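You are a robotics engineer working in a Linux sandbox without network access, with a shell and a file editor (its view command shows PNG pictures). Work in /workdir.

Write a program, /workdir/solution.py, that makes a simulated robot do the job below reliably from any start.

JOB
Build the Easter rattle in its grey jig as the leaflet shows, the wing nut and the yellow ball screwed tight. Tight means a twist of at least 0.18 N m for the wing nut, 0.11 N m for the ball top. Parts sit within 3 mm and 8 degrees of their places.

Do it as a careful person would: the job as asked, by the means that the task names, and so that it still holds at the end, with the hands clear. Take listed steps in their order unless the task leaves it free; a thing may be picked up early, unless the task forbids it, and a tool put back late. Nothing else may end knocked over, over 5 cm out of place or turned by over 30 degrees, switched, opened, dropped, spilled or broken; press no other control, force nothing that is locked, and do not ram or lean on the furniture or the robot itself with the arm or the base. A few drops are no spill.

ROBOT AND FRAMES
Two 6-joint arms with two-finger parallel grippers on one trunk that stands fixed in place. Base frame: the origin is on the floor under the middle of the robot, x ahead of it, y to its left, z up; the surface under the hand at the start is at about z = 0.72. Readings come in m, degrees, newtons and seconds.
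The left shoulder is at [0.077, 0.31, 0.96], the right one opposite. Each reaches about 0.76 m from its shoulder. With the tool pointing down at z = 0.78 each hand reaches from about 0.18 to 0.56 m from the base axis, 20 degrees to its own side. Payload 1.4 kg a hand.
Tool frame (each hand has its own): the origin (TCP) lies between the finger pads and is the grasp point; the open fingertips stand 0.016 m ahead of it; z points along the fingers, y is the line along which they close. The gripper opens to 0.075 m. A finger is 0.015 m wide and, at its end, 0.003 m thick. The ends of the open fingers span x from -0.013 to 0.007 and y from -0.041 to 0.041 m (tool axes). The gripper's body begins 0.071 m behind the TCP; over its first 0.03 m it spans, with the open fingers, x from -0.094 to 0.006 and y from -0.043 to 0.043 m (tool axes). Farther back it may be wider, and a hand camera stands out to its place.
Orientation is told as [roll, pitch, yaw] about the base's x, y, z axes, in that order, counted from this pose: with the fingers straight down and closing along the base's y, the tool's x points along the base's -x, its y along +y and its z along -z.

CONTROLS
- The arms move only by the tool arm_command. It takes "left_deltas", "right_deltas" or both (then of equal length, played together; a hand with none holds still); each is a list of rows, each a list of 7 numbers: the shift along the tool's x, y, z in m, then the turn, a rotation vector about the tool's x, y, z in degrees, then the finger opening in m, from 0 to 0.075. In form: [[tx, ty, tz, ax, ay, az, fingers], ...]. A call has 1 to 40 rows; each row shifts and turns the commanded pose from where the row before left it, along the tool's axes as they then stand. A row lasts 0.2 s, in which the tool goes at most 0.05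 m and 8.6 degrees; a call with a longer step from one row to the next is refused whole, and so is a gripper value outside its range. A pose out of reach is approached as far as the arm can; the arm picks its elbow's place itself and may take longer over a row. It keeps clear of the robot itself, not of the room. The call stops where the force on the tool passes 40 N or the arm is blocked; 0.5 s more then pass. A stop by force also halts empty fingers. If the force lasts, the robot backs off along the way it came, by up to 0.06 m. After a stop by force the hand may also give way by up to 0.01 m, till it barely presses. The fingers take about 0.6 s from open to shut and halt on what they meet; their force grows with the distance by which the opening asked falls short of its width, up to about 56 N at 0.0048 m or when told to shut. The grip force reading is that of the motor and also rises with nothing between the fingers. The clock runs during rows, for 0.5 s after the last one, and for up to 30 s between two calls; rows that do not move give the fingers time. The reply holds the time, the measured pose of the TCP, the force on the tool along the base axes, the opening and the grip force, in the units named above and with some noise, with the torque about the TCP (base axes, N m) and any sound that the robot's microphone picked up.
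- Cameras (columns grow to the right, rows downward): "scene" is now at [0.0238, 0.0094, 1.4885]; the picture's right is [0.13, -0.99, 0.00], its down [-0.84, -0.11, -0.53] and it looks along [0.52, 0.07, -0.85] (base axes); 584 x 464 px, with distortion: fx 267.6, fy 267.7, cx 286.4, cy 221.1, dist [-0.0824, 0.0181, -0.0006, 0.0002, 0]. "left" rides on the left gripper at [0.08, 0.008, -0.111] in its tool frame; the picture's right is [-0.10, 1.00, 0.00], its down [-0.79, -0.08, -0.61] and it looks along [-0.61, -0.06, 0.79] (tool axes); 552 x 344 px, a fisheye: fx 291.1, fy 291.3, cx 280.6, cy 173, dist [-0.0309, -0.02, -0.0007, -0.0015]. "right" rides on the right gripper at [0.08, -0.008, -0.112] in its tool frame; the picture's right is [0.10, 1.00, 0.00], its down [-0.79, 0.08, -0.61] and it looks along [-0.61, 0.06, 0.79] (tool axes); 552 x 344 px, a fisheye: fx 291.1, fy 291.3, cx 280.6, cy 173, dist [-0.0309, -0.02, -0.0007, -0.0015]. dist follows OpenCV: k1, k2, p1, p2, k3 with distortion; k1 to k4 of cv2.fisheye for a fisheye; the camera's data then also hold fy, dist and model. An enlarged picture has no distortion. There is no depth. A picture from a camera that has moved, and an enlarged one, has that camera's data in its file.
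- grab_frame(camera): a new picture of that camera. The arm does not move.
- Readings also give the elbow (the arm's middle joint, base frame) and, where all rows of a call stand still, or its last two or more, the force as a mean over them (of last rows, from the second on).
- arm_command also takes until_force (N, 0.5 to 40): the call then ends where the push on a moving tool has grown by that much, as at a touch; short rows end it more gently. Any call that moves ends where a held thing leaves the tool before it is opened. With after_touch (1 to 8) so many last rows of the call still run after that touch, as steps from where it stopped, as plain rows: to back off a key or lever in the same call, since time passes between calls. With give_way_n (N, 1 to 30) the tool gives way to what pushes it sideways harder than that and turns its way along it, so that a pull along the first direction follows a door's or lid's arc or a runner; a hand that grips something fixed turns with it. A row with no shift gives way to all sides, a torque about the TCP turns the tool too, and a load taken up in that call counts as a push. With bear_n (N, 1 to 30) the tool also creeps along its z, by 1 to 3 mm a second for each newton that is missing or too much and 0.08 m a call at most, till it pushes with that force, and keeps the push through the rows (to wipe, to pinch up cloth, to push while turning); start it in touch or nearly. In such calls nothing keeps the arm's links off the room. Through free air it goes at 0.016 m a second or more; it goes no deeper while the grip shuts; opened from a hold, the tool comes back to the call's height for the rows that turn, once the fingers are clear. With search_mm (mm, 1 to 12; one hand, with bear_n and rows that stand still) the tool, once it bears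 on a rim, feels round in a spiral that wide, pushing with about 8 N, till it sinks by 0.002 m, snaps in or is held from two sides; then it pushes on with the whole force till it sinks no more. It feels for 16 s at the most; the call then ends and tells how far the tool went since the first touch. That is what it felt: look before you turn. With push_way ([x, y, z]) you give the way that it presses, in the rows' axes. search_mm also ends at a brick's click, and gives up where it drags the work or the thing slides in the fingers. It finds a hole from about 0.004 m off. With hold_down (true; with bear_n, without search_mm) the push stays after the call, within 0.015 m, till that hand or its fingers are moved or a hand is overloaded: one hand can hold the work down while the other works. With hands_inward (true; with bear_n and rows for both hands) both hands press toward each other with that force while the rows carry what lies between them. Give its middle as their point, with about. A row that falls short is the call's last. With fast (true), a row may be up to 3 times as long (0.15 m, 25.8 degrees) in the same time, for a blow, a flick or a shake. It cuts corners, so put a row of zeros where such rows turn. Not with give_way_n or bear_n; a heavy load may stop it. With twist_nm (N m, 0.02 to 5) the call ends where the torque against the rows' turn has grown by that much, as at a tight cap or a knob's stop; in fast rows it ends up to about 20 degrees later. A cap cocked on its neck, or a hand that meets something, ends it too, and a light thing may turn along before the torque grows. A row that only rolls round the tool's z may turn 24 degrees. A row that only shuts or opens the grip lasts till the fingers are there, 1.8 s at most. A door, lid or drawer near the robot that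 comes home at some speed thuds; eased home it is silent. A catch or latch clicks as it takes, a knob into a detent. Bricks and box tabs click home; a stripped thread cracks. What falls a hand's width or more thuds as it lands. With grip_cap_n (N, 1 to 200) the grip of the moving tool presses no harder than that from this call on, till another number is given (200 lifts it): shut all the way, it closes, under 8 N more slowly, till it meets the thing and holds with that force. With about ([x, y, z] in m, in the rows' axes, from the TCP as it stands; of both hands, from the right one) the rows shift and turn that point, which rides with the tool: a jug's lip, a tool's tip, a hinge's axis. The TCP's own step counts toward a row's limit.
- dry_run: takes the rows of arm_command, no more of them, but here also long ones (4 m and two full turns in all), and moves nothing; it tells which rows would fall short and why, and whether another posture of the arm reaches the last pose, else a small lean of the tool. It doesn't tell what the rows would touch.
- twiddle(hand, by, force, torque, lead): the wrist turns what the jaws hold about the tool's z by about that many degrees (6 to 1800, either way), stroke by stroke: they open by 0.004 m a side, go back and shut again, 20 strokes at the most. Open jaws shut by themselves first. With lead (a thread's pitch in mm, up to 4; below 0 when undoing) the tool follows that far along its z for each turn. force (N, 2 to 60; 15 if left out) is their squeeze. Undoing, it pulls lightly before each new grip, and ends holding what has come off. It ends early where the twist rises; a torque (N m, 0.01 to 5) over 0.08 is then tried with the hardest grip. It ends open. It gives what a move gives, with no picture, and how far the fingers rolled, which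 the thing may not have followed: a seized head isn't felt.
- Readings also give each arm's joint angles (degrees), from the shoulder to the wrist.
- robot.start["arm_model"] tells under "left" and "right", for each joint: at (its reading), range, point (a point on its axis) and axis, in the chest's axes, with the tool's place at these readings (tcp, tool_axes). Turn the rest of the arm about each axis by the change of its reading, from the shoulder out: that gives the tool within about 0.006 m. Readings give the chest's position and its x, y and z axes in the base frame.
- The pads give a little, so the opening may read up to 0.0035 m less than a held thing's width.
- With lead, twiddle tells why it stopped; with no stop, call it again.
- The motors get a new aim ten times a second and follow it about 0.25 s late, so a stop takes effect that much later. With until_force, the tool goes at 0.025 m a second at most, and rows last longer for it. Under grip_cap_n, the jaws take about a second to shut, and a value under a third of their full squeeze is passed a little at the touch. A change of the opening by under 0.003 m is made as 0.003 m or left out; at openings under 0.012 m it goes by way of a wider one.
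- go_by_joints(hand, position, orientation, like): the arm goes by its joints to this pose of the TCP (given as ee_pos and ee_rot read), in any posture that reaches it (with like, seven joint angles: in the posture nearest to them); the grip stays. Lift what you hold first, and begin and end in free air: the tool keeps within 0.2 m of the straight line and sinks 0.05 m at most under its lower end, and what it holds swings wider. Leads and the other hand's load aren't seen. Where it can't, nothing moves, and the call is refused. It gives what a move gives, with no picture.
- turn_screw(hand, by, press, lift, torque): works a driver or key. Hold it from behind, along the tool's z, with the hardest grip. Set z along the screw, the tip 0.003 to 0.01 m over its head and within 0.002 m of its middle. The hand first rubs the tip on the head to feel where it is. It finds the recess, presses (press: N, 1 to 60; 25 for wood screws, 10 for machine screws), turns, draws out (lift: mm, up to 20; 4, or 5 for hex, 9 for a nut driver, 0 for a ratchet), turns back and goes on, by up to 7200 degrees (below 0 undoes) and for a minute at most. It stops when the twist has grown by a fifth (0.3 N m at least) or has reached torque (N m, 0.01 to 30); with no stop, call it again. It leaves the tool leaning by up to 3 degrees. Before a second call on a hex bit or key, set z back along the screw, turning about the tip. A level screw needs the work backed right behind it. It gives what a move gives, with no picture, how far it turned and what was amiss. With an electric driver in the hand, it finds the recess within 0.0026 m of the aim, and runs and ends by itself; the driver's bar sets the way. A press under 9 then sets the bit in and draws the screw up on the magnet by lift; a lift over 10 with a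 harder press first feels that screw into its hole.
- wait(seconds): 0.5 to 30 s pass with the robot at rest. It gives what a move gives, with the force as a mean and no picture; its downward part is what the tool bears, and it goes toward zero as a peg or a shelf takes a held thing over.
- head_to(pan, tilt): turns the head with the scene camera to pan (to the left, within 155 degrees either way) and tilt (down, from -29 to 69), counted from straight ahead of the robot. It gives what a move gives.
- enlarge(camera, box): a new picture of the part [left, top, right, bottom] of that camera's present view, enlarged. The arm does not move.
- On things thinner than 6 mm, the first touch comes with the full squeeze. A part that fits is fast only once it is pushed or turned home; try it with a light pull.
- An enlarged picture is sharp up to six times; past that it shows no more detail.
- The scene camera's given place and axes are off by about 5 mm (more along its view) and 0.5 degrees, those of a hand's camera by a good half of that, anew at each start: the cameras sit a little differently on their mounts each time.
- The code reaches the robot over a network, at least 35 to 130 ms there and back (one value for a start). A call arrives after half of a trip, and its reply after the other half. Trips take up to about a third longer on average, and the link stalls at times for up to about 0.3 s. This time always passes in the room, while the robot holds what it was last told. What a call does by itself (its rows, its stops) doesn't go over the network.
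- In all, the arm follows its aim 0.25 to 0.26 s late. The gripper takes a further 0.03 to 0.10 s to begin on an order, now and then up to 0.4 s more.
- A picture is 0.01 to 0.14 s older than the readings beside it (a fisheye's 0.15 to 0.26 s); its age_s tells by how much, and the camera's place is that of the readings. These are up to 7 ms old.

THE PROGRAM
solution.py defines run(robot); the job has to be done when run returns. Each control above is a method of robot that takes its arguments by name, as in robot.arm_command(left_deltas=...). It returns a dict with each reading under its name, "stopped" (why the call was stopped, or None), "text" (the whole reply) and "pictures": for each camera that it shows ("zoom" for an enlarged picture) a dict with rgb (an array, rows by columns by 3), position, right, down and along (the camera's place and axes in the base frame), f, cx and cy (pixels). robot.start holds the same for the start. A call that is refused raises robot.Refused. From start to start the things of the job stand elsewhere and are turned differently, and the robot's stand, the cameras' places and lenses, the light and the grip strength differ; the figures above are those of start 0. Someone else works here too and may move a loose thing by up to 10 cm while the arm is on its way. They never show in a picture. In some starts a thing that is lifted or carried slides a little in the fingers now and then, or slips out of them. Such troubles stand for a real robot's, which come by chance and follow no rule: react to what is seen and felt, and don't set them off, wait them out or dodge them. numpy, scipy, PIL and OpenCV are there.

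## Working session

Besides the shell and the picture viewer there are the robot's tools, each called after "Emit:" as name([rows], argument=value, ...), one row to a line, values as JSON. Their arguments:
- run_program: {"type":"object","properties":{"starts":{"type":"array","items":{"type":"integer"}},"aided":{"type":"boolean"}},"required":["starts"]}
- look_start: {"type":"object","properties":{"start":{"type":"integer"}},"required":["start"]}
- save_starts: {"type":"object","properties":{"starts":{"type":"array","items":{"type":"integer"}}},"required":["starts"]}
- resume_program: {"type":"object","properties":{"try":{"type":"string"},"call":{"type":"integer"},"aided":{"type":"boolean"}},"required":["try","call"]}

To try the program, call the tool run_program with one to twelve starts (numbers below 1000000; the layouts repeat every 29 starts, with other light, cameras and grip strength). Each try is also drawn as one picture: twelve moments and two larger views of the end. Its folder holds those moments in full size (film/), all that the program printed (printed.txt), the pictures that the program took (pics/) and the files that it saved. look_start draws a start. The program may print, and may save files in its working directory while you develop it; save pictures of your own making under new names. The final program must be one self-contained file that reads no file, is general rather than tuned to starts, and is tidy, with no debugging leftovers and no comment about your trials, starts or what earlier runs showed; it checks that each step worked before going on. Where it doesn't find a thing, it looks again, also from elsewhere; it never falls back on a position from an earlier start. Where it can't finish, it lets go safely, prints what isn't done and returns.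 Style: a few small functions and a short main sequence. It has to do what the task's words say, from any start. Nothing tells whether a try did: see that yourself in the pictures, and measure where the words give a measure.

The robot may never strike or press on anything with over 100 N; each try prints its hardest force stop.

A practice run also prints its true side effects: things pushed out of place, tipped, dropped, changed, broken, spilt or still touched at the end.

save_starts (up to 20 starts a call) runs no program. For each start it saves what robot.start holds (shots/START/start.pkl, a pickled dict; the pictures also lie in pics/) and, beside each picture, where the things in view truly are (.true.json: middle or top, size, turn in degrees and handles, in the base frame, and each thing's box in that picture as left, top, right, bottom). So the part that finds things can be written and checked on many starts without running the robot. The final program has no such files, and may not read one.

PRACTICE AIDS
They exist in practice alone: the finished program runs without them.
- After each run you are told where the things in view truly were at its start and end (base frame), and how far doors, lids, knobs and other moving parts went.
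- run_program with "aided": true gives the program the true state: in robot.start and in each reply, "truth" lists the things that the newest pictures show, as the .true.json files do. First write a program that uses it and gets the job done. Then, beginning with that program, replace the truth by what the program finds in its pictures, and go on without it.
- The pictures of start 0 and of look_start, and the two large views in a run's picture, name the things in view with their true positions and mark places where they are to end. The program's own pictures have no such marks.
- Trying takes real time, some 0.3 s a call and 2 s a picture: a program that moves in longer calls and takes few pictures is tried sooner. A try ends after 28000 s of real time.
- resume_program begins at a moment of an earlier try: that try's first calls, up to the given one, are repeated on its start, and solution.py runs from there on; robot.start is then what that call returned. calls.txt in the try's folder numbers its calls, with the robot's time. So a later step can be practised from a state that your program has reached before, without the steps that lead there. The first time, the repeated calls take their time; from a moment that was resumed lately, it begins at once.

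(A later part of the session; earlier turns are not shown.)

```bash
cd /workdir; cat src/e_task.py
```

```text
# ---------------------------------------------------------------- the table

ORDER = ('handle', 'plain', 'cog', 'block', 'reed', 'painted', 'nut', 'ball')
SEATS = dict(  # what a part sits on, where (mm), from how high it is threaded on (mm), and its step of symmetry
    handle=('jig', (0, 0, 8.3), 38, 90), plain=('handle', (0, 0, 72), 54, 360), cog=('handle', (0, 0, 80.4), 45, 90),
    block=('plain', (0, 0, 8), 47, 360), reed=('block', (81.9, 0, 0), 26, 180), painted=('block', (0, 0, 25.5), 21, 360),
    nut=('plain', (166, 0, 41.5), 13, 15), ball=('handle', (0, 0, 114.4), 12, 15))
BESIDE = dict(handle=['jig'], plain=['jig', 'handle'], cog=['plain', 'handle'], block=['plain'], reed=['plain', 'block', 'cog'],
              painted=['plain', 'block', 'cog', 'handle'], nut=['block', 'painted', 'plain'], ball=['cog', 'painted', 'handle'])
ON_REST = dict(painted=0.014, plain=0.007)  # about how high the cheeks lie at first
UNEVEN = dict(plain=(3, 2), painted=(0.7, 0.2), nut=(0.5, 6))  # how far a part may be from lying flat: mm, degrees
IN_RACK = dict(handle=pose([-0.06, 0.02, 0.006]), reed=pose([0.035, 0.03, 0.021]))
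DETOUR = dict(handle=12, reed=9, nut=4)  # the cost from which on a part goes by way of the table; else 6
HANDOVER = 7  # the cost of passing a part from hand to hand
TIGHT = dict(nut=0.25, ball=0.19)  # N m: well over the 0.18 and 0.11 that count as tight
THREAD = dict(nut=0.006, ball=0.004)  # how far above its seat a part meets its thread
PITCH = 0.001
NUT_GRIPS = np.array([0, 68])  # degrees from the wings: across their tips, and across the hub with the wings at the fingers
MOST_STEPS, MOST_MISHAPS = 60, 8
MOST_LEAD = np.array([0.004, 0.004, 0, 0.025, 0.025, 0.025])  # of the aim over a part's place, in m and radians


def around(points, margin):
    """The corners of boxes round points."""
    return (np.reshape(points, (-1, 1, 3)) + margin * np.array(list(itertools.product((-1, 1), repeat=3)))).reshape(-1, 3)


def helix(radius, height):
    """Points that circle down from a height and end in the middle."""
    share = np.linspace(1, 0, 30)[:, None]
    return np.c_[np.tile(circle(radius, n=10), (3, 1)) * np.minimum(4 * share, 1), height * share]


def is_flat(part):
    """Whether a part lies so flat that the fingertips have to touch what it lies on."""
    return part.name in ('nut', 'reed') and abs(part.T[2, 2]) < 0.9


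def drifts(body, handled):
    """How far a body moves between two looks as a rule; and, for the part being handled, by a slip or a push."""
    if body.name in ('jig', 'fingers'):
        return [0]
    roll = doubt(0, (0, 0, 14 * (body.name == 'nut')))
    if body.arm:
        pivot = adjoint(inv(body.local @ body.middle) @ pose(PAD))
        return [doubt(0.05, 0.2), pivot @ doubt((4, 0.5, 4), (2, 7, 2)) @ pivot.T + roll][:1 + handled]
    tilt = 0.2 * (body.name in ('handle', *TIGHT))
    return [level_doubt(body.T, (0.3, 0.3, 0), (tilt, tilt, 0.03 / body.shape.length)),
            level_doubt(body.T, (6, 6, 2), (2, 2, 6)) + roll][:1 + handled]


class Workshop:
    """The robot with what it knows of the table."""

    def __init__(self, robot):
        self.robot, self.belief = robot, Belief()
        self.arms = {side: Arm(robot, name, self.belief) for name, side in SIDES.items()}
        self.head = Body(None, camera_pose(robot.start['pictures']['scene']))
        self.head.lens = robot.start['pictures']['scene']
        self.belief.enrol(self.head, doubt((5, 5, 8), 0.5))
        self.pan = robot.start['head pan, tilt'][0]
        self.things, self.done, self.tried = {}, [], {name: [] for name in ORDER}

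    def put(self, name, T, mm, degrees, arm=None, like=None):
        """Believe a thing to be at T, give or take so much along and about the room's axes."""
        body = self.things.setdefault(name, Body(SHAPES[name], T, name=name))
        self.belief.place(body, T, level_doubt(T, mm, degrees), arm, self.things.get(like))
        return body

    def ground(self, *without, fitted=()):
        """The table without some things, and with the parts that are going to be fitted."""
        frame = self.things['jig'].T if 'jig' in self.things else pose([0.6, 0, TABLE], rz(self.pan - 90))
        bodies = [b for b in self.things.values() if b.name not in without and not b.arm]
        return Ground(frame, bodies + [Body(SHAPES[n], self.place_of(n)) for n in fitted])

    def park(self):
        for arm in self.arms.values():
            arm.park(self.pan, self.ground())

    def head_view(self, area, columns, rows):
        """The head camera's view of a rectangle on the table, from several enlarged pictures."""
        steps = np.array([(area[3] - area[2]) / columns, (area[1] - area[2]) / rows])
        tiles = [area[2] + (oblong(0, 1, 0, 1) + at) @ steps for at in np.ndindex(columns, rows)]
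        return View([enlarged(self.robot, 'scene', self.head, around(tile, 0.015)) for tile in tiles], self.head)

    def guesses(self, view, name, area):
        """The poses that a thing's colour suggests: (likelihood, pose, what it lies on, mask of its colour)."""
        shape, ground, long = SHAPES[name], self.ground(), SHAPES[name].size > 0.1
        for k, attitude in enumerate(ATTITUDES.get(name, [UPRIGHT])):
            if k < 2:
                mask = coloured(view, 'plain' if name == 'painted' and k else name, area, self.things.values())
            turns = rz(np.arange(0, 360, 6 if long else 15)) @ attitude
            for T in candidates(view, name, turns, TABLE + ON_REST.get(name, 0), mask)[:4 if k else 6]:
                if not self.tried.get(name):
                    yield 0.65 if k else 1, T, 'table', mask
                    continue
                beds = [ground.bed(view, shape, T, lift, tip * long) for lift, tip in ((0, 0), (0, 0.2), (0.04, 0.2), (0.12, 0))]
                for T in {tuple(T[2].round(3)): T for T in beds}.values():
                    flat = abs(T[2] - resting(shape, attitude, np.zeros(2))[2]).max() < 0.001
                    yield 0.85 if k else 1, T, 'table' if flat else 'things', mask
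        if name in IN_RACK and 'rack' in self.things:
            for R in rz([0, 180]):
                yield 1 if self.tried[name] else 3, self.things['rack'].T @ pose(R=R) @ IN_RACK[name], 'rack', mask

    def search(self, view, name, area):
        """Look for a thing all over an area. Tells whether it was found; the more attempts at it, the surer it must be."""
        shape, fits = SHAPES[name], [(0,)]
        for likelihood, T, bed, mask in self.guesses(view, name, area):
            aside, height, tilt = dict(table=(3, *UNEVEN.get(name, (0, 0))), things=(3, 3, 3), rack=(0.8, 0.3, 1.2))[bed]
            S = level_doubt(T, (aside, aside, height), (tilt, tilt, 1 + 0.3 / shape.size))
            S += doubt((10, 1, 1), (12, 4, 1)) if name == 'plain' else doubt(0.5, 0.1)
            edges, d, _ = locate(view, Body(shape, T), S, self.things.values())
            body = Body(shape, T).moved(d)
            score = likelihood * max(coverage(view, body, mask), 0) ** 0.5 * max(edges, 0) ** 2
            fits.append((score, [body.T], (2 * aside, 2 * aside, height), (tilt, tilt, 2), bed))
        score, *best = max(fits, key=lambda fit: fit[0])
        trace('search', name, score / 10, best[0][0][2, :3] if score else '')
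        return score > min(0.12 + 0.02 * len(self.tried.get(name, ())), 0.24) and self.try_poses(view, name, *best)

    def try_poses(self, view, name, poses, mm, degrees, like=None):
        """Look for a thing near some poses. Tells whether it was found."""
        known = [body for body in self.things.values() if body.name != name]
        match = lambda T: locate(view, Body(SHAPES[name], T), level_doubt(T, mm, degrees) + doubt(0.3, 0.3), known)[0]
        body = self.put(name, max(poses, key=match) if len(poses) > 1 else poses[0], mm, degrees, like=like)
        return self.belief.measure(view, body, known) or not self.things.pop(name)

    def search_rest(self, view):
        """The painted cheek lies on one half of the rest, and the cheeks hide most of it."""
        cheek = self.things['painted'].centre
        ways = [resting(SHAPES['rest'], rz(yaw(cheek)), apply(cheek, [0, y, 0])) for y in (-0.045, 0.045)]
        self.try_poses(view, 'rest', ways, (2, 2, 0), (0, 0, 1), 'painted')

    def survey(self):
        """Find the jig and everything that lies loose, with the arms out of the way."""
        self.park()
        if 'jig' not in self.things:
            area = apply(pose([0.55, 0, TABLE], rz(self.pan - 90)), np.c_[oblong(-0.35, 0.35, -0.2, 0.2), np.zeros(4)])
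            if not self.search(self.head_view(area, 2, 1), 'jig', area):
                raise Trouble('the jig was not found')
        area = apply(self.things['jig'].T, WORK_AREA)
        view = self.head_view(area, 4, 2)
        self.check_jig(view)
        self.check_table(view)
        tossed = 'plain' not in self.things and not self.tried['plain']
        for name in ('painted', 'block', 'ball', 'rack', 'plain', 'rest', 'cog', 'handle', 'reed', 'nut'):
            if name not in self.things:
                self.search(view, name, area)
            if name == 'plain' and 'painted' in self.things and 'rest' not in self.things:
                self.search_rest(view)
        if tossed and 'plain' in self.things:
            T = self.ground('plain').bed(view, SHAPES['plain'], self.things['plain'].T, 0, 0)
            self.try_poses(view, 'plain', [T], (6, 6, 3), 2)
        return view

    def viewpoint(self, patches, weights):
        """Choose (arm, tool pose, which patches show) for a hand camera to see most of the table's weighted patches."""
        count, ground, options = 3000, self.ground(), []
        targets = patches[RANDOM.choice(len(patches), count, p=weights / weights.sum())]
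        R = rz(RANDOM.uniform(0, 360, count)) @ rx(RANDOM.uniform(130, 180, count)) @ rz(RANDOM.uniform(0, 360, count))
        cameras = pose(targets + R @ [0, 0.06, -0.29], R)
        for side, arm in self.arms.items():
            tools = cameras @ inv(arm.camera.local)
            for k in np.flatnonzero((strain(side, tools) < 5) & (ground.room(tools, arm.riders(), 2) > 0.03))[:100]:
                x, y, z = apply(inv(cameras[k]), patches).T
                shows = (abs(x) < 0.55 * z) & (y > -0.55 * z) & (y < 0.05 * z) & (z < 0.42)
                shows[shows] = ~hidden(cameras[k, :3, 3], patches[shows], self.things.values())
                options.append((weights @ shows, arm, tools[k], shows))
        return max(options, key=lambda option: option[0])[1:] if options else None

    def scout(self, name, near=None):
        """Look for a part with the hands' cameras: near a place, or else first where the head does not see."""
        jig = self.things['jig'].T
        patches = apply(jig, np.mgrid[-0.4:0.5:0.02, -0.22:0.16:0.02, :1].reshape(3, -1).T)
        patches = patches[~hidden(jig[:3, 3] + [0, 0, 10], patches, self.things.values())]
        if near is None:
            weights = 1 + 20. * hidden(self.head.T[:3, 3], patches, self.things.values())
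        else:
            weights = np.exp(-norm(patches - near, axis=1) / 0.03)
        for _ in range(8 if near is None else 1):
            choice = name not in self.things and self.viewpoint(patches, weights)
            if not choice:
                break
            arm, tool, shows = choice
            self.arms[-arm.side].park(self.pan, self.ground())
            arm.opening = 0.075
            arm.travel(tool, self.ground())
            view = self.look_round(arm)
            if shows.any():
                self.search(view, name, around(patches[shows], 0.015))
            weights[shows] *= 0.01

    def check_jig(self, view):
        """See how far the rattle is built, and whether the part in work sits on it."""
        self.belief.measure(view, self.things['jig'], self.things.values())
        seen = [self.belief.measure(view, self.on_seat(name), self.things.values()) for name in self.done]
        while seen and seen.pop() is False:
            del self.things[self.done.pop()]
        for name in filter(self.tried.get, ORDER[len(self.done):][:1]):
            if name not in self.things or self.offset(name)[1] < 0.02:
                rise = THREAD.get(name, 0) / 2
                self.try_poses(view, name, up(rise) @ self.seats(name)[:12], (1, 1, 700 * rise), (0, 0, 3), 'jig')

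    def check_table(self, view):
        """Forget the loose things that do not show where they should."""
        for name, body in list(self.things.items()):
            others = [b for b in self.things.values() if b is not body]
            if name not in ('jig', *self.done) and len(outline(view, body, others)[0]) > 0.5 * len(outline(view, body, [])[0]):
                if not self.belief.measure(view, body, others, [level_doubt(body.T, (2, 2, 0), (0, 0, 1))]):
                    trace('lost', name)
                    del self.things[name]

    def measure(self, view, names, bodies, handled):
        """Measure things in a picture. Tells for each whether it shows; None if it is hidden."""
        named = {body.name: body for body in bodies}
        return {n: self.belief.measure(view, named[n], bodies, drifts(named[n], n == handled)) for n in dict.fromkeys(names)}

    def look(self, arm, name, beside=(), with_head=False):
        """Measure a part and things beside it with the hand's camera, and with the head's too if asked.

        Tells whether the part may be where it is believed to be.
        """
        part, bodies = self.things[name], [*self.things.values(), arm.jaws]
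        view, edge_on = arm.view(around(apply(part.T, part.shape.corners), 0.015)), part.arm and name == 'reed'
        seen = [self.measure(view, [name, *beside] if part.arm else [*beside, name], bodies, None if edge_on else name)[name]]
        if with_head or edge_on:
            view = View([enlarged(self.robot, 'scene', self.head, around(part.centre[:3, 3], 0.09))], self.head)
            handled = name if edge_on or not seen[0] else None
            seen.append(self.measure(view, ['jig', *beside, name], bodies + arm.blinds, handled)[name])
        return any(seen) or False not in seen

    def look_round(self, arm, handled=None):
        """A wide look, to learn the arm's errors from what shows best."""
        view = arm.view(apply(arm.camera.T, around([0, 0, 0.2], 0.08)))
        bodies, jig, built = [*self.things.values(), arm.jaws], self.things['jig'], [self.things[n] for n in self.done]
        showing = {b: len(outline(view, b, [o for o in bodies if o is not b])[0]) for b in bodies}
        showing[jig] += sum(showing.pop(b) for b in built)
        for body in sorted(showing, key=lambda b: (not b.arm, -showing[b])):
            if body is jig and showing[jig] > 100 and not self.belief.measure(view, jig, bodies, fixed=built):
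                arm.distrust(20)
                self.belief.measure(view, jig, bodies, fixed=built)
            elif body is not jig and showing[body] > 40:
< truncated lines 244-313 >
...      ways.append((cost.min(), [to_seat(side, cost.argmin())], True))
        if cheapest(ways)[0] > DETOUR.get(name, 6):
            cost, leg = best_stopover(self.things[name], jig, self.ground(name, fitted=earlier), fetch, deliver)
            ways.append((cost, [leg], False))
        if cheapest(ways)[0] > 2 * HANDOVER and due and SHAPES[name].size > 0.1:
            cost, leg, second = best_handover(name, jig, fetch, deliver)
            ways.append((cost + HANDOVER, [leg, to_seat(-leg[0], second)], True))
        return cheapest(ways)[1:]

    def opening(self, name, tool, width):
        """How wide the jaws can open round a part of that width (mm)."""
        extra = 12 if self.ground(name).admits(tool[None], np.array([width]), 12)[0] else 7
        return min(width + extra, 75) / 1000

    def pick(self, arm, name, k):
        """Take a part by a grasp. Tells whether it did; it does not where a near look speaks against the grasp."""
        part, grasp, width = self.things[name], grasps(name)[0][k], grasps(name)[1][k]
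        self.arms[-arm.side].park(self.pan, self.ground())
        arm.opening = min(width / 1000 + 0.024, 0.075)
        arm.travel(arm.above(up(0.04) @ part.T @ grasp, np.array([[0, 0, -0.08]])), self.ground())
        self.look_round(arm, name)
        for height in (0.035, 0.015, 0.001):
            tool, leeway = part.T @ grasp, up(0.005 if is_flat(part) else 0.002)
            if min(self.ground(name).room(leeway @ tool, *hand_points(width + 6)), slack(arm.side, tool)) < 0:
                return False
            arm.opening = self.opening(name, leeway @ tool, width)
            arm.go(up(height) @ tool, max(height / 2, 0.005))
            if height > 0.01 and not self.look(arm, name, ['fingers']):
                return self.seek(name)
        if is_flat(part):
            arm.follow([up(lowest(part.T, part.shape) - lowest(tool, fingers(width)) - 0.002) @ tool])
        else:
            arm.settle(tool)
        opening, makeshift = arm.opening, grasps(name)[2][k] >= MAKESHIFT
        arm.set_jaws(0)
        if arm.width < 0.001 or abs(arm.width * 1000 - width) > 5 and not makeshift:
            arm.relax()
            arm.set_jaws(opening)
            return self.seek(name)
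        arm.source, arm.grasp, arm.held = part.T, k, self.put(name, part.T, 1.2, 1.5, arm, name)
        arm.go(up(0.035) @ arm.tool, 0.006)
        if not makeshift:
            self.watch(arm)
        return True

    def seek(self, name):
        """Look for a part that is not where it was."""
        self.scout(name, self.things.pop(name).centre[:3, 3])

    def watch(self, arm, beside=()):
        if arm.width < 0.001 or not self.look(arm, arm.held.name, beside, bool(beside)):
            raise Trouble(f'the {arm.held.name} does not show in the hand')

    def balance(self, arm):
        """Press the reed on the table and grip it anew, till nothing pushes it sideways and it stands on its edge."""
        arm.follow([up(-0.004) @ arm.tool])
        for opening in (0.007, 0, 0.007, 0):
            arm.set_jaws(opening)

    def release(self, arm):
        part, arm.held = arm.held, None
        self.put(part.name, part.T, 1.2, 1.5, like=part.name)
        arm.set_jaws(self.opening(part.name, up(0.002) @ arm.tool, round(arm.width * 1000) + 1))
        arm.go(up(0.03) @ arm.tool, 0.008)

    def set_down(self, arm, spot):
        """Set the held part down on the table."""
        part = arm.held
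        goal = lambda height: up(height) @ spot @ inv(part.local)
        arm.travel(goal(0.025), self.ground())
        self.look_round(arm)
        arm.go(goal(0.01))
        seen = self.look(arm, part.name, with_head=True)
        arm.go(goal(0.001), 0.004)
        arm.settle(goal(0), 0.002)
        if part.name == 'reed':
            self.balance(arm)
        else:
            arm.relax()
        self.release(arm)
        R, tilt = (rz(yaw(part.T)), 0) if spot[2, 2] > 0.5 else (spot[:3, :3], 3)
        self.put(part.name, resting(part.shape, R, part.centre[:3, 3]), (2.5, 2.5, 0), (tilt, tilt, 3), like='jig')
        if not seen:
            self.seek(part.name)

    def thread_on(self, arm, seat):
        """Lower the held part to its seat, looking and correcting on the way; where it catches, wiggle it."""
        part, name = arm.held, arm.held.name
        entry, floor = SEATS[name][2] / 1000, THREAD.get(name, 0)
        seat = seat @ grasps(name)[0][arm.grasp] @ part.local
        goal = lambda height: up(height) @ self.nearest_seat(name, seat) @ inv(part.local)
        arm.travel(arm.above(goal(entry), arm.riders()), self.ground())
        self.look_round(arm)
        arm.go(goal(entry + 0.012))
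        self.watch(arm, BESIDE[name])
        height, lead, waited = entry + 0.006, np.zeros(6), 0
        arm.go(goal(height), 0.005)
        for _ in range(60):
            self.watch(arm, BESIDE[name])
            _, aside, error = self.offset(name)
            above, path = -error[2], np.zeros((1, 3))
            caught = above > height + 0.0055
            trace('thread', name, above, aside, height, waited, -error, lead, TRUTH(name))
            if self.in_place(name) and (caught or above < floor + 0.001):
                return
            if aside > 0.025:
                break
            error[3:] -= error[3:].clip(-0.001 / part.shape.size, 0.001 / part.shape.size)
            lead[:2] *= 0.7 if height < entry else 1
            lead = (lead + 0.6 * error).clip(-MOST_LEAD, MOST_LEAD)
            if caught and waited >= 5:
                height, lead, waited = min(above + 0.008, entry + 0.006), 0 * lead, 0
            elif caught:
                height, waited = max(height - 0.001, above - 0.01), waited + 1
                path = helix(0.002 + 0.0007 * waited, above - height + 0.001)
            elif aside < 0.001 or waited >= 3 or height < entry:
                height, waited = min(height - 0.002, above - 0.004), 0
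            else:
                waited += 1
            middle = pose(part.centre[:3, 3])
            arm.follow(pose(path) @ middle @ untwist(lead) @ inv(middle) @ goal(height))
        raise Trouble(f'the {name} does not go into its place')

    def hand_over(self, giver, spot, k):
        """Hold a part out for the other hand, which takes it by a grasp."""
        part, taker = giver.held, self.arms[-giver.side]
        grasp, width, _ = (column[k] for column in grasps(part.name))
        giver.travel(spot @ inv(part.local), self.ground())
        taker.opening = min(width / 1000 + 0.024, 0.075)
        taker.travel(part.T @ grasp @ up(-STAND_OFF), self.ground())
        self.look_round(taker)
        for back in (0.04, 0.025):
            taker.go(part.T @ grasp @ up(-back), 0.01)
            self.look(taker, part.name, ['fingers'])
        taker.go(part.T @ grasp, 0.005)
        taker.settle(part.T @ grasp)
        taker.set_jaws(0)
        if abs(taker.width * 1000 - width) < min(4, width - 1):
            self.put(part.name, part.T, 2, 2.5, taker, part.name)
            taker.held, taker.grasp, taker.source, giver.held = part, k, giver.source, None
        free = taker if giver.held else giver
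        free.set_jaws(free.width + 0.02)
        free.go(free.tool @ up(-STAND_OFF), 0.01)
        free.park(self.pan, self.ground())
        if giver.held:
            raise Trouble(f'the {part.name} was not handed over')

    def move(self, name, legs, to_seat):
        """Take a part to its seat or to a stopover."""
        side, k, goal = legs[0]
        self.tried[name].append(k)
        if not self.pick(self.arms[side], name, k):
            return
        SAVE(self, 'picked', legs=legs, to_seat=to_seat)
        for leg in legs[1:]:
            self.hand_over(self.arms[side], goal, leg[1])
            side, _, goal = leg
        arm = self.arms[side]
        if not to_seat:
            return self.set_down(arm, goal)
        self.thread_on(arm, goal)
        arm.relax()
        self.release(arm)
        self.inspect(arm, name)

    # ------------------------------------------------------------ screwing

    def plan_strokes(self, name):
        """Choose (arm, grasp, the part's yaw where a stroke starts) for screwing by quarter turns."""
        tools, widths, costs = grasps(name)
        among = np.flatnonzero((widths > 20) & (costs < 1) & (tools[:, 2, 2] < -0.5) & (tools[:, 2] @ np.r_[PAD, 1] < 0.0115))
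        ground, options = self.ground(name), []
        for side, seat in itertools.product(self.arms, self.seats(name)):
            cost = grasp_costs(side, name, [seat, up(0.03) @ seat, *seat @ pose(R=rz([30, -30, -60, -100]))], ground, among)
            options.append((cost.min(), self.arms[side], tools[cost.argmin()], yaw(seat)))
        cost, *best = cheapest(options)
        if not np.isfinite(cost):
            raise Trouble(f'no grasp turns the {name}')
        return best

    def inspect(self, arm, name):
        """Measure a part that is on the jig. Gives its height above its seat."""
        if not self.look(arm, name, BESIDE[name], True):
            raise Trouble(f'the {name} does not show in its place')
        trace('inspect', name, *self.offset(name), TRUTH(name))
        return -self.offset(name)[2][2]

    def on_stud(self, name, height, angle, degrees=8):
        T = pose(self.seats(name)[0][:3, 3] + [0, 0, np.clip(height, 0, THREAD[name] + 0.0005)], rz(angle))
        self.put(name, T, (0.5, 0.5, 0.6), (1, 1, degrees), like=SEATS[name][0])

    def stroke(self, arm, name, turn, bit, torques):
        """Turn the gripped part clockwise, bit by bit, by about so many degrees.

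        Gives how far it went and whether it is tight. The median of the torques felt so far is the joints' friction.
        """
        axis, grip = pose(self.things[name].T[:3, 3]), arm.tool
        at = lambda angle: up(-0.0035) @ axis @ pose(R=rz(-angle)) @ inv(axis) @ grip
        angle, width, felt, slipping = 0, arm.width, 0.1 * (bit < 10), False
        while felt < TIGHT[name] and not slipping and angle < turn + (8 if felt > 0.06 else -1):
            step = np.interp(felt, [0.05, 0.07, TIGHT[name]], [min(bit, abs(turn - angle) + 1), 2.5, 0.9])
            arm.follow([at(a) for a in np.linspace(angle, angle + step, int(step / 8) + 2)[1:]])
            torques.append(arm.torque)
            slipping = felt > 0.12 and arm.width < width - 0.001
            angle, felt = angle + step, arm.torque - np.median(torques)
            if felt > TIGHT[name] - 0.03:
                felt = np.mean([arm.send([]) or arm.torque for _ in range(4)]) - np.median(torques)
            trace('  piece', round(angle), round(-yaw(arm.tool @ inv(grip))), felt / 10, TRUTH(name)) if felt > 0.06 else 0
        return -yaw(arm.tool @ inv(grip)), felt >= TIGHT[name] and not slipping

    def screw(self, name):
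        """Turn a part that sits on its stud, stroke by stroke, until it is tight."""
        part = self.things[name]
        arm, grasp, start = self.plan_strokes(name)
        tool = lambda angle: pose(part.T[:3, 3], rz(angle)) @ up(-0.0025) @ grasp
        self.arms[-arm.side].park(self.pan, self.ground())
        self.on_stud(name, -self.offset(name)[2][2], yaw(part.T))
        arm.opening, torques, left = 0.05, [0.04] * 3, THREAD[name]
        arm.travel(arm.above(tool(start), arm.riders()), self.ground())
        self.look_round(arm)
        arm.go(up(0.02) @ tool(start))
        self.on_stud(name, self.inspect(arm, name), yaw(part.T))
        arm.go(tool(start))
        for _ in range(60):
            height = self.inspect(arm, name)
            angle = start + 30 - min((start + 30 - yaw(part.T) - NUT_GRIPS) % 180) if name == 'nut' else start
            SAVE(self, 'stroke', side=arm.side)
            arm.go(tool(angle))
            arm.settle(tool(angle), 0.002)
            arm.set_jaws(0)
            bit = 6 if min(left, height) < 0.002 else 30
            turned, tight = self.stroke(arm, name, angle - start + 90, bit, torques) if arm.width > 0.009 else (0, 0)
            left = min(left, height) - turned / 360 * PITCH
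            self.on_stud(name, height - turned / 360 * PITCH, yaw(part.T) - turned, 8 if turned else 40)
            arm.set_jaws(0.05)
            if tight:
                return arm.go(up(0.03) @ arm.tool, 0.008)
            arm.follow([tool(a) for a in np.linspace(angle - turned, start, 13)])
        raise Trouble(f'the {name} does not get tight')

    # ------------------------------------------------------------ the job

    def step(self):
        """Do the next thing that brings the rattle on."""
        name = ORDER[len(self.done)]
        if name not in self.things:
            self.survey()
            for missing in ORDER:
                self.scout(missing)
        if name not in self.things:
            raise Trouble(f'the {name} was not found')
        if self.in_place(name):
            if name in TIGHT:
                self.screw(name)
            self.on_seat(name)
            return self.done.append(name)
        for name in [*self.hemmed_in(), name]:
            legs, to_seat = self.plan(name)
            if legs:
                return self.move(name, legs, to_seat)
        raise Trouble(f'no grasp reaches the {name}')

    def recover(self):
        """Empty the hands and look at the table anew."""
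        for side, arm in self.arms.items():
            if arm.held and arm.width > 0.001:
                only = np.where(np.arange(len(grasps(arm.held.name)[0])) == arm.grasp, 0, np.inf)
                legs, _ = self.plan(arm.held.name, {side: only})
                self.set_down(arm, legs[0][2] if legs else arm.source)
            elif arm.held:
                del self.things[arm.held.name]
                arm.held = None
            elif arm.opening == 0:
                arm.set_jaws(arm.width + 0.012)
        self.survey()

    def let_go(self):
        """Open the hands and take them clear of the work."""
        for arm in self.arms.values():
            with contextlib.suppress(Trouble, self.robot.Refused):
                arm.set_jaws(max(arm.opening, arm.width + 0.012 * (arm.opening == 0)))
                arm.park(self.pan, self.ground())


def run(robot):
    shop, mishaps, troubled = Workshop(robot), 0, False
    for _ in range(MOST_STEPS):
        try:
            if troubled or len(shop.done) == len(ORDER):
                troubled = False
                shop.recover()
            if len(shop.done) == len(ORDER) or mishaps >= MOST_MISHAPS:
                break
            shop.step()
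            SAVE(shop, 'step')
        except (Trouble, robot.Refused) as trouble:
            print('Trouble:', trouble)
            trace('== TROUBLE', trouble)
            troubled, mishaps = True, mishaps + 1
    shop.let_go()
    print('Not done: ' + ', '.join(ORDER[len(shop.done):]) if len(shop.done) < len(ORDER) else 'The rattle is built.')


def SAVE(*a, **k):
    pass


def trace(*a):
    pass


def TRUTH(name):
    pass


def NOTE(*a):
    pass
```

```bash
cd /workdir; sed -n 240,318p src/e_task.py
```

```text
            if body is jig and showing[jig] > 100 and not self.belief.measure(view, jig, bodies, fixed=built):
                arm.distrust(20)
                self.belief.measure(view, jig, bodies, fixed=built)
            elif body is not jig and showing[body] > 40:
                self.belief.measure(view, body, bodies, drifts(body, body.name == handled))
        return view

    def place_of(self, name):
        """Where the jig or a part of the rattle is, or is going to be."""
        return self.things[name].T if name in ('jig', *self.done) else self.seats(name)[0]

    def seats(self, name):
        """All poses at which a part is in its place."""
        base, offset, _, step = SEATS[name]
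        T = self.place_of(base) @ pose(np.array(offset) / 1000)
        if name in ('plain', 'painted'):
            T[:2, 3] = apply(self.place_of('handle'), [0, 0, 0.09])[:2]
        return pose(T[:3, 3], rz(yaw(self.things['jig'].T if name == 'plain' else T) + np.arange(0, 360, step)))

    def nearest_seat(self, name, T):
        return min(self.seats(name), key=lambda seat: norm(seat[:3, :3] - T[:3, :3]))

    def offset(self, name):
        """How far a part is above and beside its seat at worst, and the shift and turn that take it there."""
        T, corners = self.things[name].T, SHAPES[name].corners
        seat = self.nearest_seat(name, T)
        if name in TIGHT:
            seat[:3, :3], corners = rz(yaw(T)), corners[corners[:, 2] < 0.001]
        off = apply(seat, corners) - apply(T, corners)
        return -off[:, 2].min(), norm(off[:, :2], axis=1).max(), np.r_[off.mean(0), rotvec(seat[:3, :3] @ T[:3, :3].T)]

    def in_place(self, name):
        above, aside, _ = self.offset(name)
        return above < THREAD.get(name, 0.001) + 0.0035 and aside < 0.0055

    def on_seat(self, name):
        """Believe a part to lie level at the height of its seat."""
        T, shape = self.things[name].T, SHAPES[name]
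        seat = self.nearest_seat(name, T)
        if self.offset(name)[1] < 0.0035:
            seat = resting(shape, rz(yaw(T)), apply(T, shape.middle), seat[2, 3])
        return self.put(name, seat, (0.8, 0.8, 0.1), (0.1, 0.1, 0.07 / shape.length), like='jig')

    # ------------------------------------------------------------ moving parts

    def fetching(self, name, ground):
        """For each arm, the cost of each grasp for lifting a part from where it lies; those tried before cost more."""
        T, (tools, _, costs) = up(0.002 * is_flat(self.things[name])) @ self.things[name].T, grasps(name)
        costs = costs + sum(np.exp(-4 * norm(tools - tools[k], axis=(1, 2)) ** 2) for k in self.tried[name][1:])
        return {side: costs + grasp_costs(side, name, [T, up(0.04) @ T], ground) for side in self.arms}

    def hemmed_in(self):
        """Later parts that the growing rattle would put out of reach."""
        for k, name in enumerate(ORDER):
            if k > len(self.done) and name in self.things:
                now, then = (np.concatenate(list(self.fetching(name, ground).values()))
                             for ground in (self.ground(name), self.ground(*ORDER[:k + 1], fitted=ORDER[:k])))
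                if then.min() > MAKESHIFT and np.exp(-then).sum() < np.exp(-now).sum() / 2:
                    yield name

    def plan(self, name, fetch=None):
        """Choose the legs (side, grasp, pose) of a part's way, and tell whether they end at its seat."""
        earlier, own, jig = ORDER[:ORDER.index(name)], grasps(name)[2], self.things['jig'].T
        due = fetch is None and len(earlier) == len(self.done)
        fetch = fetch or self.fetching(name, self.ground(name))
        seats, entry = self.seats(name), up(SEATS[name][2] / 1000 + 0.006)
        ground, sure = self.ground(name, *earlier, fitted=earlier), np.flatnonzero(own < MAKESHIFT)
        at_seat = {s: np.array([grasp_costs(s, name, [G, entry @ G], ground, sure) for G in seats]) for s in self.arms}
        deliver = {s: own + at_seat[s].min(0) for s in self.arms}
        to_seat = lambda side, k: (side, k, seats[at_seat[side][:, k].argmin()])
        ways = [(np.inf, [], False)]
        for side in fetch if due else ():
            cost = fetch[side] + at_seat[side].min(0)
            ways.append((cost.min(), [to_seat(side, cost.argmin())], True))
        if cheapest(ways)[0] > DETOUR.get(name, 6):
            cost, leg = best_stopover(self.things[name], jig, self.ground(name, fitted=earlier), fetch, deliver)
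            ways.append((cost, [leg], False))
        if cheapest(ways)[0] > 2 * HANDOVER and due and SHAPES[name].size > 0.1:
            cost, leg, second = best_handover(name, jig, fetch, deliver)
```

```bash
cd /workdir; cat src/c_plan.py
```

```text
# ---------------------------------------------------------------- planning grasps

WORK_AREA = np.c_[oblong(-0.46, 0.58, -0.25, 0.2), np.zeros(4)]  # in the jig's frame
SAFE_HEIGHT = TABLE + 0.17
PAD = np.array([0.0025, 0, 0.012])  # the point of the finger pads that is laid on a grip point
STAND_OFF = 0.1  # from how far a hand reaches for what the other holds
MAKESHIFT = 4  # the cost of a grip that is good for carrying a part, but not for fitting it


class Ground:
    """Height maps of what stands on the table, widened for each class of hand points."""
    CLEARANCES = ((2, 0.0008), (2, 0.003), (7, 0.005))  # sideways in mm, upward in m

    def __init__(self, frame, bodies):
        self.back = pose([0.6, 0.5, 0]) @ inv(frame)
        height = np.zeros((1400, 900), np.float32)
        for body in bodies:
            i, j, z = self.cells(self.back @ body.T, body.shape.cloud(0.0012))
            np.maximum.at(height, (i, j), np.float32(z))
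        self.beds = cv2.erode(cv2.dilate(height, np.ones((5, 5))), np.ones((11, 11)))
        if bodies:  # the next workplace, and the leaflets behind the work
            height[1160:, 300:] = 0.14
            height = np.maximum(height, np.float32(np.clip((np.arange(900) - 650) * 0.004, 0, 0.3)))
        self.taken = height > 0
        self.maps = np.array([cv2.dilate(height, np.ones((2 * r + 1, 2 * r + 1))) + lift for r, lift in self.CLEARANCES])

    @staticmethod
    def cells(T, points):
        x, y, z = np.moveaxis(np.float32(T[..., :3, :3]) @ np.float32(points.T) + np.float32(T[..., :3, 3:]), -2, 0)
        return np.int32(x * 1000).clip(0, 1399), np.int32(y * 1000).clip(0, 899), z

    def room(self, T, points, classes):
        """The least height to spare under points that ride with each of the poses T."""
        i, j, z = self.cells(self.back @ T, points)
        return (z - self.maps[classes, i, j]).min(-1)

    def bed(self, view, shape, T, lift, tip):
        """Lift a thing along the line of sight, and let it sink and tip (radians a step) until it rests."""
        R, centre = T[:3, :3], shape.cloud(0.004).mean(0)
        points = np.r_[shape.corners, shape.cloud(0.004)] - centre
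        pixel, z = view.pixels(apply(T, centre)), apply(T, centre)[2] + lift
        for _ in range(4):
            i, j, height = self.cells(self.back @ pose(view.on_level(pixel, z), R), points)
            x, y, _ = R @ points.T
            rise, *turn = linprog([1, 0, 0], np.c_[-np.ones_like(x), -y, x], height - self.beds[i, j],
                                  bounds=[(None, None), (-tip, tip), (-tip, tip)]).x
            R, z = rot([*turn, 0]) @ R, z + rise
        return pose(view.on_level(pixel, z), R) @ pose(-centre)

    def elbow_room(self, T, points):
        """How far points that ride with the poses T keep from all things, the table's edges and the jig's shadow."""
        free = np.uint8(~self.taken)
        free[:185] = free[:, :280] = free[480:870, 500:] = 0
        return cv2.distanceTransform(free, cv2.DIST_L2, 3)[self.cells(self.back @ T, points)[:2]].min(-1) / 1000

    def admits(self, tools, widths, extra):
        """Whether the hand is clear at each tool pose, with its jaws wider than the grip by extra (mm)."""
        clear = np.zeros(len(tools), bool)
        for width in np.unique(widths):
            for k in np.array_split(np.flatnonzero(widths == width), len(tools) // 500 + 1):
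                clear[k] = self.room(tools[k], *hand_points(min(width + extra, 75))) > 0
        return clear


def sure_grips(name):
    """Where to grip a part for fitting it: (a point in mm, the direction of closing in degrees, cost)."""
    faces = [((x, 0, z), 90, abs(x - 80) / 40 + max(z - 4, 0) / 5) for x in range(20, 160, 15) for z in (4, 5.7, 7.2)]
    return dict(
        handle=[((0, 0, z), a, cost) for z, cost in ((36, 1), (50, 0), (58, 0.2), (92, 1.5)) for a in (0, 90)],
        plain=faces + [((166, 0, 36), a, MAKESHIFT) for a in range(0, 180, 15)],
        cog=[((0, 0, z), a, z / 20) for z in (10, 15, 19) for a in np.arange(22.5, 180, 45)],
        block=[((x, 0, z), 90, abs(x - 150) / 20 + z / 20) for x in (138, 150, 162) for z in (12, 18)]
        + [((150, 0, z), 0, 2 + z / 20) for z in (12, 18)],
        reed=[((x, 0, z), 90, abs(x) / 30 + z / 20) for x in (-45, -30, -15, 0, 15) for z in (12, 17)],
        painted=faces,
        nut=[((0, 0, 12), 0, 0), ((0, 0, 10), 0, 0.2), ((0, 0, 8), 90, 1)],
        ball=[((0, 0, z), a, z / 10 - 1.1) for z in (11, 16) for a in range(0, 180, 15)])[name]


def jaws_round(name, frame, pitches, radius):
    """Tool poses that close on a part along a frame's x axis, and the part's width (mm) within a radius of that axis."""
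    near = apply(inv(frame), SHAPES[name].cloud(0.001))
    span = near[norm(near[:, 1:], axis=1) < radius, 0]
    R = np.concatenate([frame[:3, :3] @ rz(-90) @ ry(pitches) @ flip for flip in rz([0, 180])])
    return pose(apply(frame, [(span.min() + span.max()) / 2, 0, 0]) - R @ PAD, R), round(np.ptp(span) * 1000)


def all_grips(name):
    """Sets of (tool poses, width, cost): the sure grips, and makeshift ones from all sides however the part lies."""
    for point, direction, cost in sure_grips(name):
        yield *jaws_round(name, pose(np.divide(point, 1000), rz(direction)), np.arange(0, 360, 5), 0.005), cost
    shape = SHAPES[name]
    ways = ([0], range(0, 180, 15), (-25, 0, 25)) if shape.length < 0.1 else ((-0.04, 0.04), [90], [0])
    for attitude, shift, direction, slant in itertools.product(ATTITUDES[name] if name != 'handle' else [], *ways):
        lying = resting(shape, attitude, np.array([shift, 0]), 0)
        x, _, z = apply(lying, shape.cloud(0.002)).T
        top = z[abs(x) < 0.01].max()
        frame = pose([0, 0, max(top - 0.009, 0)], rz(direction) @ ry(slant))
        tools, width = jaws_round(name, inv(lying) @ frame, np.arange(130, 235, 5), 0.011)
        if width < 64:
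            tools = lying @ tools
            tools[:, 2, 3] += (min(0.2 * top, 0.002) - lowest(tools, fingers(width + 6))).clip(0)
            yield inv(lying) @ tools, width, MAKESHIFT + 2 * abs(np.sin(np.radians(2 * direction))) + abs(slant) / 12


@functools.lru_cache(None)
def grasps(name):
    """All tool poses in a part's frame that grip it, with their widths in mm and their costs."""
    clear = [(T, width, cost) for tools, width, cost in all_grips(name) for T in tools if holds(name, T, width)]
    return [np.array(column) for column in zip(*clear)]


def holds(name, tool, width):
    """Whether a grasp lays both pads on a part and keeps the hand off the rest of it."""
    x, y, z = apply(inv(tool), SHAPES[name].cloud(0.002)).T * 1000
    in_palm = (z < -55) & (x < 13) & (x > -102) & (abs(y) < 50) | (norm([x - 87, y, z + 120], axis=0) < 30)
    in_finger = (abs(y) > width / 2 + 2.5) & (abs(y) < width / 2 + 30) & (z < 17) & (x < 8) & (x > z - 23)
    between = y[(z < 15) & (x < 7) & (x > z - 21)]
    return not (in_palm | in_finger).any() and len(between) > 0 and np.ptp(between) > width / 2


def strain(side, tools):
    """A cost for tool poses that lean far, look level or near a joint limit; infinite out of reach or at the trunk."""
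    spare = slack(side, tools)
    lean = np.degrees(np.arccos(-tools[..., 2, 2].clip(-1, 1)))
    backward = np.degrees(np.arcsin(tools[..., 2, 0].clip(0, 1)))
    sight = np.degrees(np.arcsin(tools[..., 2, :3] @ [0.53, 0, -0.84]))
    cost = ((lean - 15) / 30) ** 2 + backward / 20 + np.maximum(20 - sight, 0) / 8
    cost += np.maximum(20 - spare, 0) ** 2 / 80 + np.maximum(8 - spare, 0)
    x, y, z = np.moveaxis(tools[..., :3, :] @ WRIST, -1, 0)
    return np.where((spare > 0) & (lean < 97) & ((x > 0.21) | (abs(y) > 0.17) | (z > 0.93)), cost, np.inf)


def grasp_costs(side, name, poses, ground, among=None):
    """The cost of each grasp for holding a part at all these poses; the first is where the jaws work."""
    tools, widths, _ = grasps(name)
    cost = np.full(len(tools), np.inf)
    k = np.flatnonzero((poses[0] @ tools)[:, 2, 2] < -0.17) if among is None else among
    cost[k] = np.max([strain(side, T @ tools[k]) for T in poses], axis=0)
    checks = [(poses[0], 6, np.inf), (poses[0], 1, np.inf), *[(T, 16, np.inf) for T in poses[2:]], (poses[0], 12, 1.5)]
    for T, extra, penalty in checks:
        k = np.flatnonzero(np.isfinite(cost))
        cost[k[~ground.admits(T @ tools[k], widths[k], extra)]] += penalty
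    return cost


def stopovers(part, jig, ground):
    """Free poses on the table at which a part can be set down, and their costs. Small parts right themselves."""
    shape, count, turns = part.shape, 8000, [UPRIGHT]
    if part.T[2, 2] < 0.8:
        turns += [*ATTITUDES[part.name][:3], *[rx(a) for a in (10, 20, 30) if shape.size < 0.1]]
    turn = RANDOM.integers(len(turns), size=count)
    rests = np.array([resting(shape, R, np.zeros(2), 0) for R in turns])
    places = RANDOM.uniform([-0.4, -0.21, 0], [0.54, 0.1, 0], (count, 3))
    spots = jig @ pose(places, rz(RANDOM.uniform(0, 360, count))) @ rests[turn]
    room = ground.elbow_room(spots, thin(shape.cloud(0.002), 0.012))
    keep = np.flatnonzero(room > 0.012)[:1500]
    return spots[keep], 3 * np.exp(-room[keep] / 0.03) + 2 * np.arccos(spots[keep, 2, 2].clip(-1, 1))


def cheapest(options):
    return min(options, key=lambda option: option[0])


def shortlist(cost, spread):
    """Some of the grasps that are within a spread of the cheapest."""
    return np.argsort(cost + spread * RANDOM.random(len(cost)))[:min(np.isfinite(cost).sum(), 25)]


def best_stopover(part, jig, ground, fetch, deliver):
    """The cheapest (cost, (side, grasp, pose)) for setting a part down between a grasp of fetch and one of deliver."""
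    tools, widths, own = grasps(part.name)
    spots, total = stopovers(part, jig, ground)
    bare, ups = Ground(jig, []), (inv(jig) @ spots)[:, 2].round(4)

    def options(costs):
        """For each spot the best cost, side and grasp. A skew grip is no good for tipping the part."""
        best = np.tile([np.inf, 0, 0], (len(spots), 1))
        for upward, (side, cost) in itertools.product(np.unique(ups, axis=0), costs.items()):
            cost = cost + 10 * (own - MAKESHIFT).clip(0) * (1 - upward[:3] @ part.T[2, :3])
            rows, k = np.flatnonzero((ups == upward).all(1)), np.flatnonzero(np.isfinite(cost))
            at = spots[rows[0]] @ tools[k]
            cost[k[(at[:, 2, 2] > -0.17) | ~bare.admits(at, widths[k], 12)]] = np.inf
            k = shortlist(cost, 2)
            if len(k):
                at = spots[rows, None] @ tools[k]
                sums = cost[k] + np.maximum(strain(side, at), strain(side, up(0.04) @ at))
                found = np.c_[sums.min(1), np.full(len(rows), side), k[sums.argmin(1)]]
                best[rows] = np.where(found[:, :1] < best[rows, :1], found, best[rows])
        return best

    first, second = options(fetch), options(deliver)
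    total = total + first[:, 0] + np.minimum(second[:, 0], 30)
    for n in np.argsort(total)[:np.isfinite(total).sum()]:
        k = np.int32([first[n, 2], second[n, 2]] if np.isfinite(second[n, 0]) else [first[n, 2]])
        if ground.admits(spots[n] @ tools[k], widths[k], 14).all():
            return total[n], (int(first[n, 1]), k[0], spots[n])
    return np.inf, None


def best_handover(name, jig, fetch, deliver):
    """The cheapest (cost, (side, grasp, pose), second grasp) for passing a part to the other hand in the air."""
    tools, widths, _ = grasps(name)
    places, turns = RANDOM.uniform([-0.15, -0.2, 0.2], [0.3, -0.08, 0.3], (6000, 3)), RANDOM.normal(size=(6000, 4))
    spots = jig @ pose(places, Rotation.from_quat(turns).as_matrix()) @ pose(-SHAPES[name].middle)
    spots = spots[lowest(spots, SHAPES[name]) > SAFE_HEIGHT]

    def holders(side, costs):
        """Some grasps, each with the hand's points and its cost at every spot; the hand keeps to its own side."""
        for k in shortlist(costs[side], 15):
            at = spots @ tools[k]
            cost = np.maximum(strain(side, at), strain(side, at @ up(-STAND_OFF))) + costs[side][k]
            yield k, cKDTree(apply(tools[k], hand_points(widths[k] + 24)[0])), np.where(side * at[:, 1, 2] < -0.2, cost, np.inf)

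    ways = [(np.inf, (1, 0, None), 0)]
    for side in fetch:
        for (a, giver, first), (b, taker, second) in itertools.product(holders(side, fetch), holders(-side, deliver)):
            if not giver.count_neighbors(taker, 0.02):
                ways.append(((first + second).min(), (side, a, spots[(first + second).argmin()]), b))
    return cheapest(ways)
```

```bash
cd /workdir; cat src/d_arm.py
```

```text
# ---------------------------------------------------------------- the arms

def tool_reading(reply, name):
    return pose(reply[name + '_ee_pos'], Rotation.from_euler('xyz', reply[name + '_ee_rot'], True).as_matrix() @ DOWN)


def camera_pose(picture):
    return pose(picture['position'], rot(rotvec(np.c_[picture['right'], picture['down'], picture['along']])))


def enlarged(robot, name, camera, points):
    """An enlarged picture of the part of a camera's view that holds these points."""
    lens, P = camera.lens, apply(inv(camera.T), points)
    off_axis = np.arctan2(norm(P[:, :2], axis=1), P[:, 2])[:, None]
    r = off_axis if lens['model'] == 'fisheye' else np.tan(off_axis.clip(0, 1))
    uv = lens['f'] * unit(P[:, :2]) * r * (1 + lens['dist'][0] * r ** 2 + lens['dist'][1] * r ** 4) + (lens['cx'], lens['cy'])
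    size = np.array(lens['rgb'].shape[1::-1])
    lo = uv.min(0).clip(0, size - 60)
    hi = uv.max(0).clip(lo + 60, size)
    return robot.enlarge(camera=name, box=[int(v) for v in (*lo, *hi)])['pictures']['zoom']


def rows_along(aim, poses, opening, stride=0.04):
    """Rows, rounded as the robot rounds them, that lead from the aim through the poses; and the aim at their end."""
    rows = []
    for T in poses:
        d = twist(inv(aim) @ T)
        count = max(int(np.ceil(max(norm(d[:3]) / stride, np.degrees(norm(d[3:])) / 8.2))), 1)
        for left in range(count, 0, -1):
            d = twist(inv(aim) @ T) / left
            shift, turn = d[:3].round(4), np.degrees(d[3:]).round(2)
            rows.append([*shift.tolist(), *turn.tolist(), opening])
            aim = aim @ pose(shift, rot(np.radians(turn)))
    return rows, aim


class Arm:
    """An arm: `aim` is the commanded pose, `read` the reading, and `tool` the believed true pose.

    Its errors are six joint offsets, six joints' give under gravity, and a shift and turn of its base.
    """

    def __init__(self, robot, name, belief):
        self.robot, self.name, self.side, self.belief = robot, name, SIDES[name], belief
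        self.errors, self.opening = np.zeros(16), 0.075
        self.held = self.grasp = self.source = None
        self.reply = robot.start
        self.mount = inv(tool_reading(robot.start, name)) @ camera_pose(robot.start['pictures'][name])
        self.camera = Body(None, self.mount, self)
        self.camera.lens = robot.start['pictures'][name]
        belief.enrol(self.camera, doubt(3.5, 0.3))
        belief.enrol(self, self.first_doubt())
        self.aim = self.read = tool_reading(robot.start, name)
        self.correct(0)

    def first_doubt(self):
        """The joints may be off by degrees, yet over the table the fingertips are off by millimetres only."""
        information = np.diag(np.r_[np.radians([1, 1, 1.3, 2, 2, 2, 0.01, 0.2, 0.3, 0.8, 0.8, 0.8]), [0.003] * 3, 0.005] ** -2)
        for x, y in ((0.35, 0), (0.35, 0.4), (0.52, 0.2)):
            self.read = pose([x, y * self.side, 0.8], ry(-25) @ DOWN)
            self.correct(0)
            shift = (adjoint(pose(-self.read[:3, 3])) @ self.motion())[:3]
            information += shift.T @ shift / 0.01 ** 2
        return inv(information)

    @property
    def width(self):
        return self.reply[self.name + '_width']

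    @property
    def torque(self):
        return self.reply[self.name + '_wrist_torque'][2]

    @property
    def jaws(self):
        return Body(fingers(round(self.width * 1000, 1)), np.eye(4), self, 'fingers')

    @property
    def blinds(self):
        """What of the arm may stand between a camera and the work."""
        ends = apply(self.base, self.points[2:4])
        along = unit(ends[1] - ends[0])
        forearm = pose(ends[0], np.c_[self.axes[3], np.cross(along, self.axes[3]), along])
        return [Body(PALM, self.tool), Body(FOREARM_SHAPE, forearm)]

    @property
    def base(self):
        return pose(self.errors[12:15], rot([0, 0, self.errors[15]]))

    def loads(self, q):
        """The torque of the arm's weight on each joint."""
        T, points, axes = chain(self.side, q)
        places = [points[1], points[1:3].mean(0), points[2:4].mean(0), points[3], points[5], apply(T, [-0.03, 0, -0.1])]
        weights = np.outer([0, 1.4, 1.0, 0.4, 0.4, 0.8], [0, 0, -9.81])
        return np.array([np.cross(places[j:] - points[j], weights[j:]).sum(0) @ axes[j] for j in range(6)])

    def correct(self, d):
        self.errors = self.errors + d
        q = joints(self.side, self.read)
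        self.load = self.loads(q)
        T, self.points, self.axes = chain(self.side, q + self.errors[:6] + self.errors[6:12] * self.load)
        self.tool = self.base @ T @ inv(chain(self.side, q)[0]) @ self.read

    def motion(self):
        turns = np.c_[np.cross(self.points, self.axes), self.axes].T
        return np.c_[turns, turns * self.load, np.eye(6)[:, [0, 1, 2, 5]]]

    def reading_at(self, T):
        """What the arm will read when its tool truly is at T."""
        q = joints(self.side, inv(self.base) @ T)
        return chain(self.side, q - self.errors[:6] - self.errors[6:12] * self.loads(q))[0]

    def distrust(self, amount):
        self.belief.loosen(self, amount * np.diag(np.r_[np.radians([0.1] * 3 + [0.2] * 3), np.zeros(10)] ** 2))

    def note(self, read):
        """Take a new reading; the farther the arm went, the less its errors are known."""
        d = twist(inv(self.read) @ read)
        self.distrust(min(norm(d[:3]) / 0.15 + norm(d[3:]), 1.5) + 0.03)
        self.read = read
        self.correct(0)

    def send(self, aims, stride=0.04):
        """Lead the aim through poses. Where the robot stops or falls short, it aims at where it has got to."""
        rows, aim = rows_along(self.aim, aims, self.opening, stride)
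        rows.append([0] * 6 + [self.opening])
        for k in range(0, len(rows), 40):
            self.reply = self.robot.arm_command(**{self.name + '_deltas': rows[k:k + 40]})
            self.note(tool_reading(self.reply, self.name))
            if self.reply['stopped'] or 'out of reach' in self.reply['text']:
                aim = self.read
                break
        self.aim = aim
        if self.reply['stopped']:
            raise Trouble(f"the {self.name} arm was stopped: {self.reply['stopped']}")

    def follow(self, poses, stride=0.04):
        self.send([self.reading_at(T) for T in poses], stride)

    def go(self, T, stride=0.02):
        """Go in a straight line."""
        d = twist(inv(self.tool) @ T)
        count = int(norm(d[:3]) / 0.02) + 1
        self.follow([self.tool @ untwist(d * k / count) for k in range(1, count + 1)], stride)

    def settle(self, T, within=0.001):
        """Work off what the joints' friction has left of the way to T, unless something bears the hand."""
        lead = np.zeros(3)
        for _ in range(4):
            error = (T - self.tool)[:3, 3]
            if self.reply[self.name + '_ft_force'][2] > 4:
                error[2] = 0
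            if norm(error) < within:
                break
            lead = (lead + 0.7 * error).clip(-0.007, 0.007)
            self.follow([pose(lead) @ T])

    def relax(self):
        """Stop pushing sideways."""
        self.follow([up(-0.001) @ self.tool])

    def set_jaws(self, opening):
        self.opening = float(np.clip(opening, 0, 0.075))
        self.send([])

    def riders(self):
        """Points on the hand and on what it holds, in the tool's frame."""
        points = thin(hand_points(75)[0], 0.015)
        return np.r_[points, apply(self.held.local, thin(self.held.shape.cloud(0.002), 0.008))] if self.held else points

    def above(self, T, points):
        """T, raised toward the safe height as far as the arm reaches."""
        need = max(SAFE_HEIGHT - apply(T, points)[:, 2].min(), 0)
        raised = pose(np.outer(np.linspace(0, need, 12), [0, 0, 1])) @ T
        return raised[max(np.cumprod(slack(self.side, raised) > -3).sum() - 1, 0)]

    def travel(self, T, ground):
        """Rise, swing over everything on the table, and come down to T."""
        points = self.riders()
        start, end = self.above(self.tool, points), self.above(T, points)
        a, b = joints(self.side, start), joints(self.side, end)
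        share = np.linspace(0, 1, int(np.degrees(abs(b - a).max()) / 6) + 3)
        for tuck in np.radians([0, 15, 30, 45]):
            path = []
            for q in a + np.outer(share, b - a) + np.outer(np.sin(np.pi * share), [0, -0.6, 1, -0.4, 0, 0]) * tuck:
                while apply(chain(self.side, q)[0], points)[:, 2].min() < SAFE_HEIGHT - 0.001:
                    q[1] -= 0.02
                path.append(chain(self.side, q)[0])
            if ground.room(np.array(path), points, 2).min() > 0.01:
                break
        self.go(start)
        self.follow([*path[:1] * 2, *path, *path[-1:], end])
        lag = twist(inv(self.read) @ self.aim)
        if norm(lag[:3]) > 0.008 or norm(lag[3:]) > 0.03:
            self.aim = self.read
        self.go(T)

    def park(self, pan, ground):
        """Leave the work area and the head camera's view."""
        R = rz(55 * self.side + pan / 2)
        T = pose([0.06, 0.3 * self.side, 0.97] + 0.25 * R[:, 0], R @ DOWN)
        if norm((self.tool - T)[:3, 3]) > 0.04:
            self.travel(T, ground)

    def view(self, points):
        """The hand camera's view of some points. A high force reading tells that a joint may still be sliding."""
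        if norm(self.reply[self.name + '_ft_force']) > 5:
            self.send([])
        picture = enlarged(self.robot, self.name, self.camera, points)
        self.note(camera_pose(picture) @ inv(self.mount))
        return View([picture], self.camera)
```

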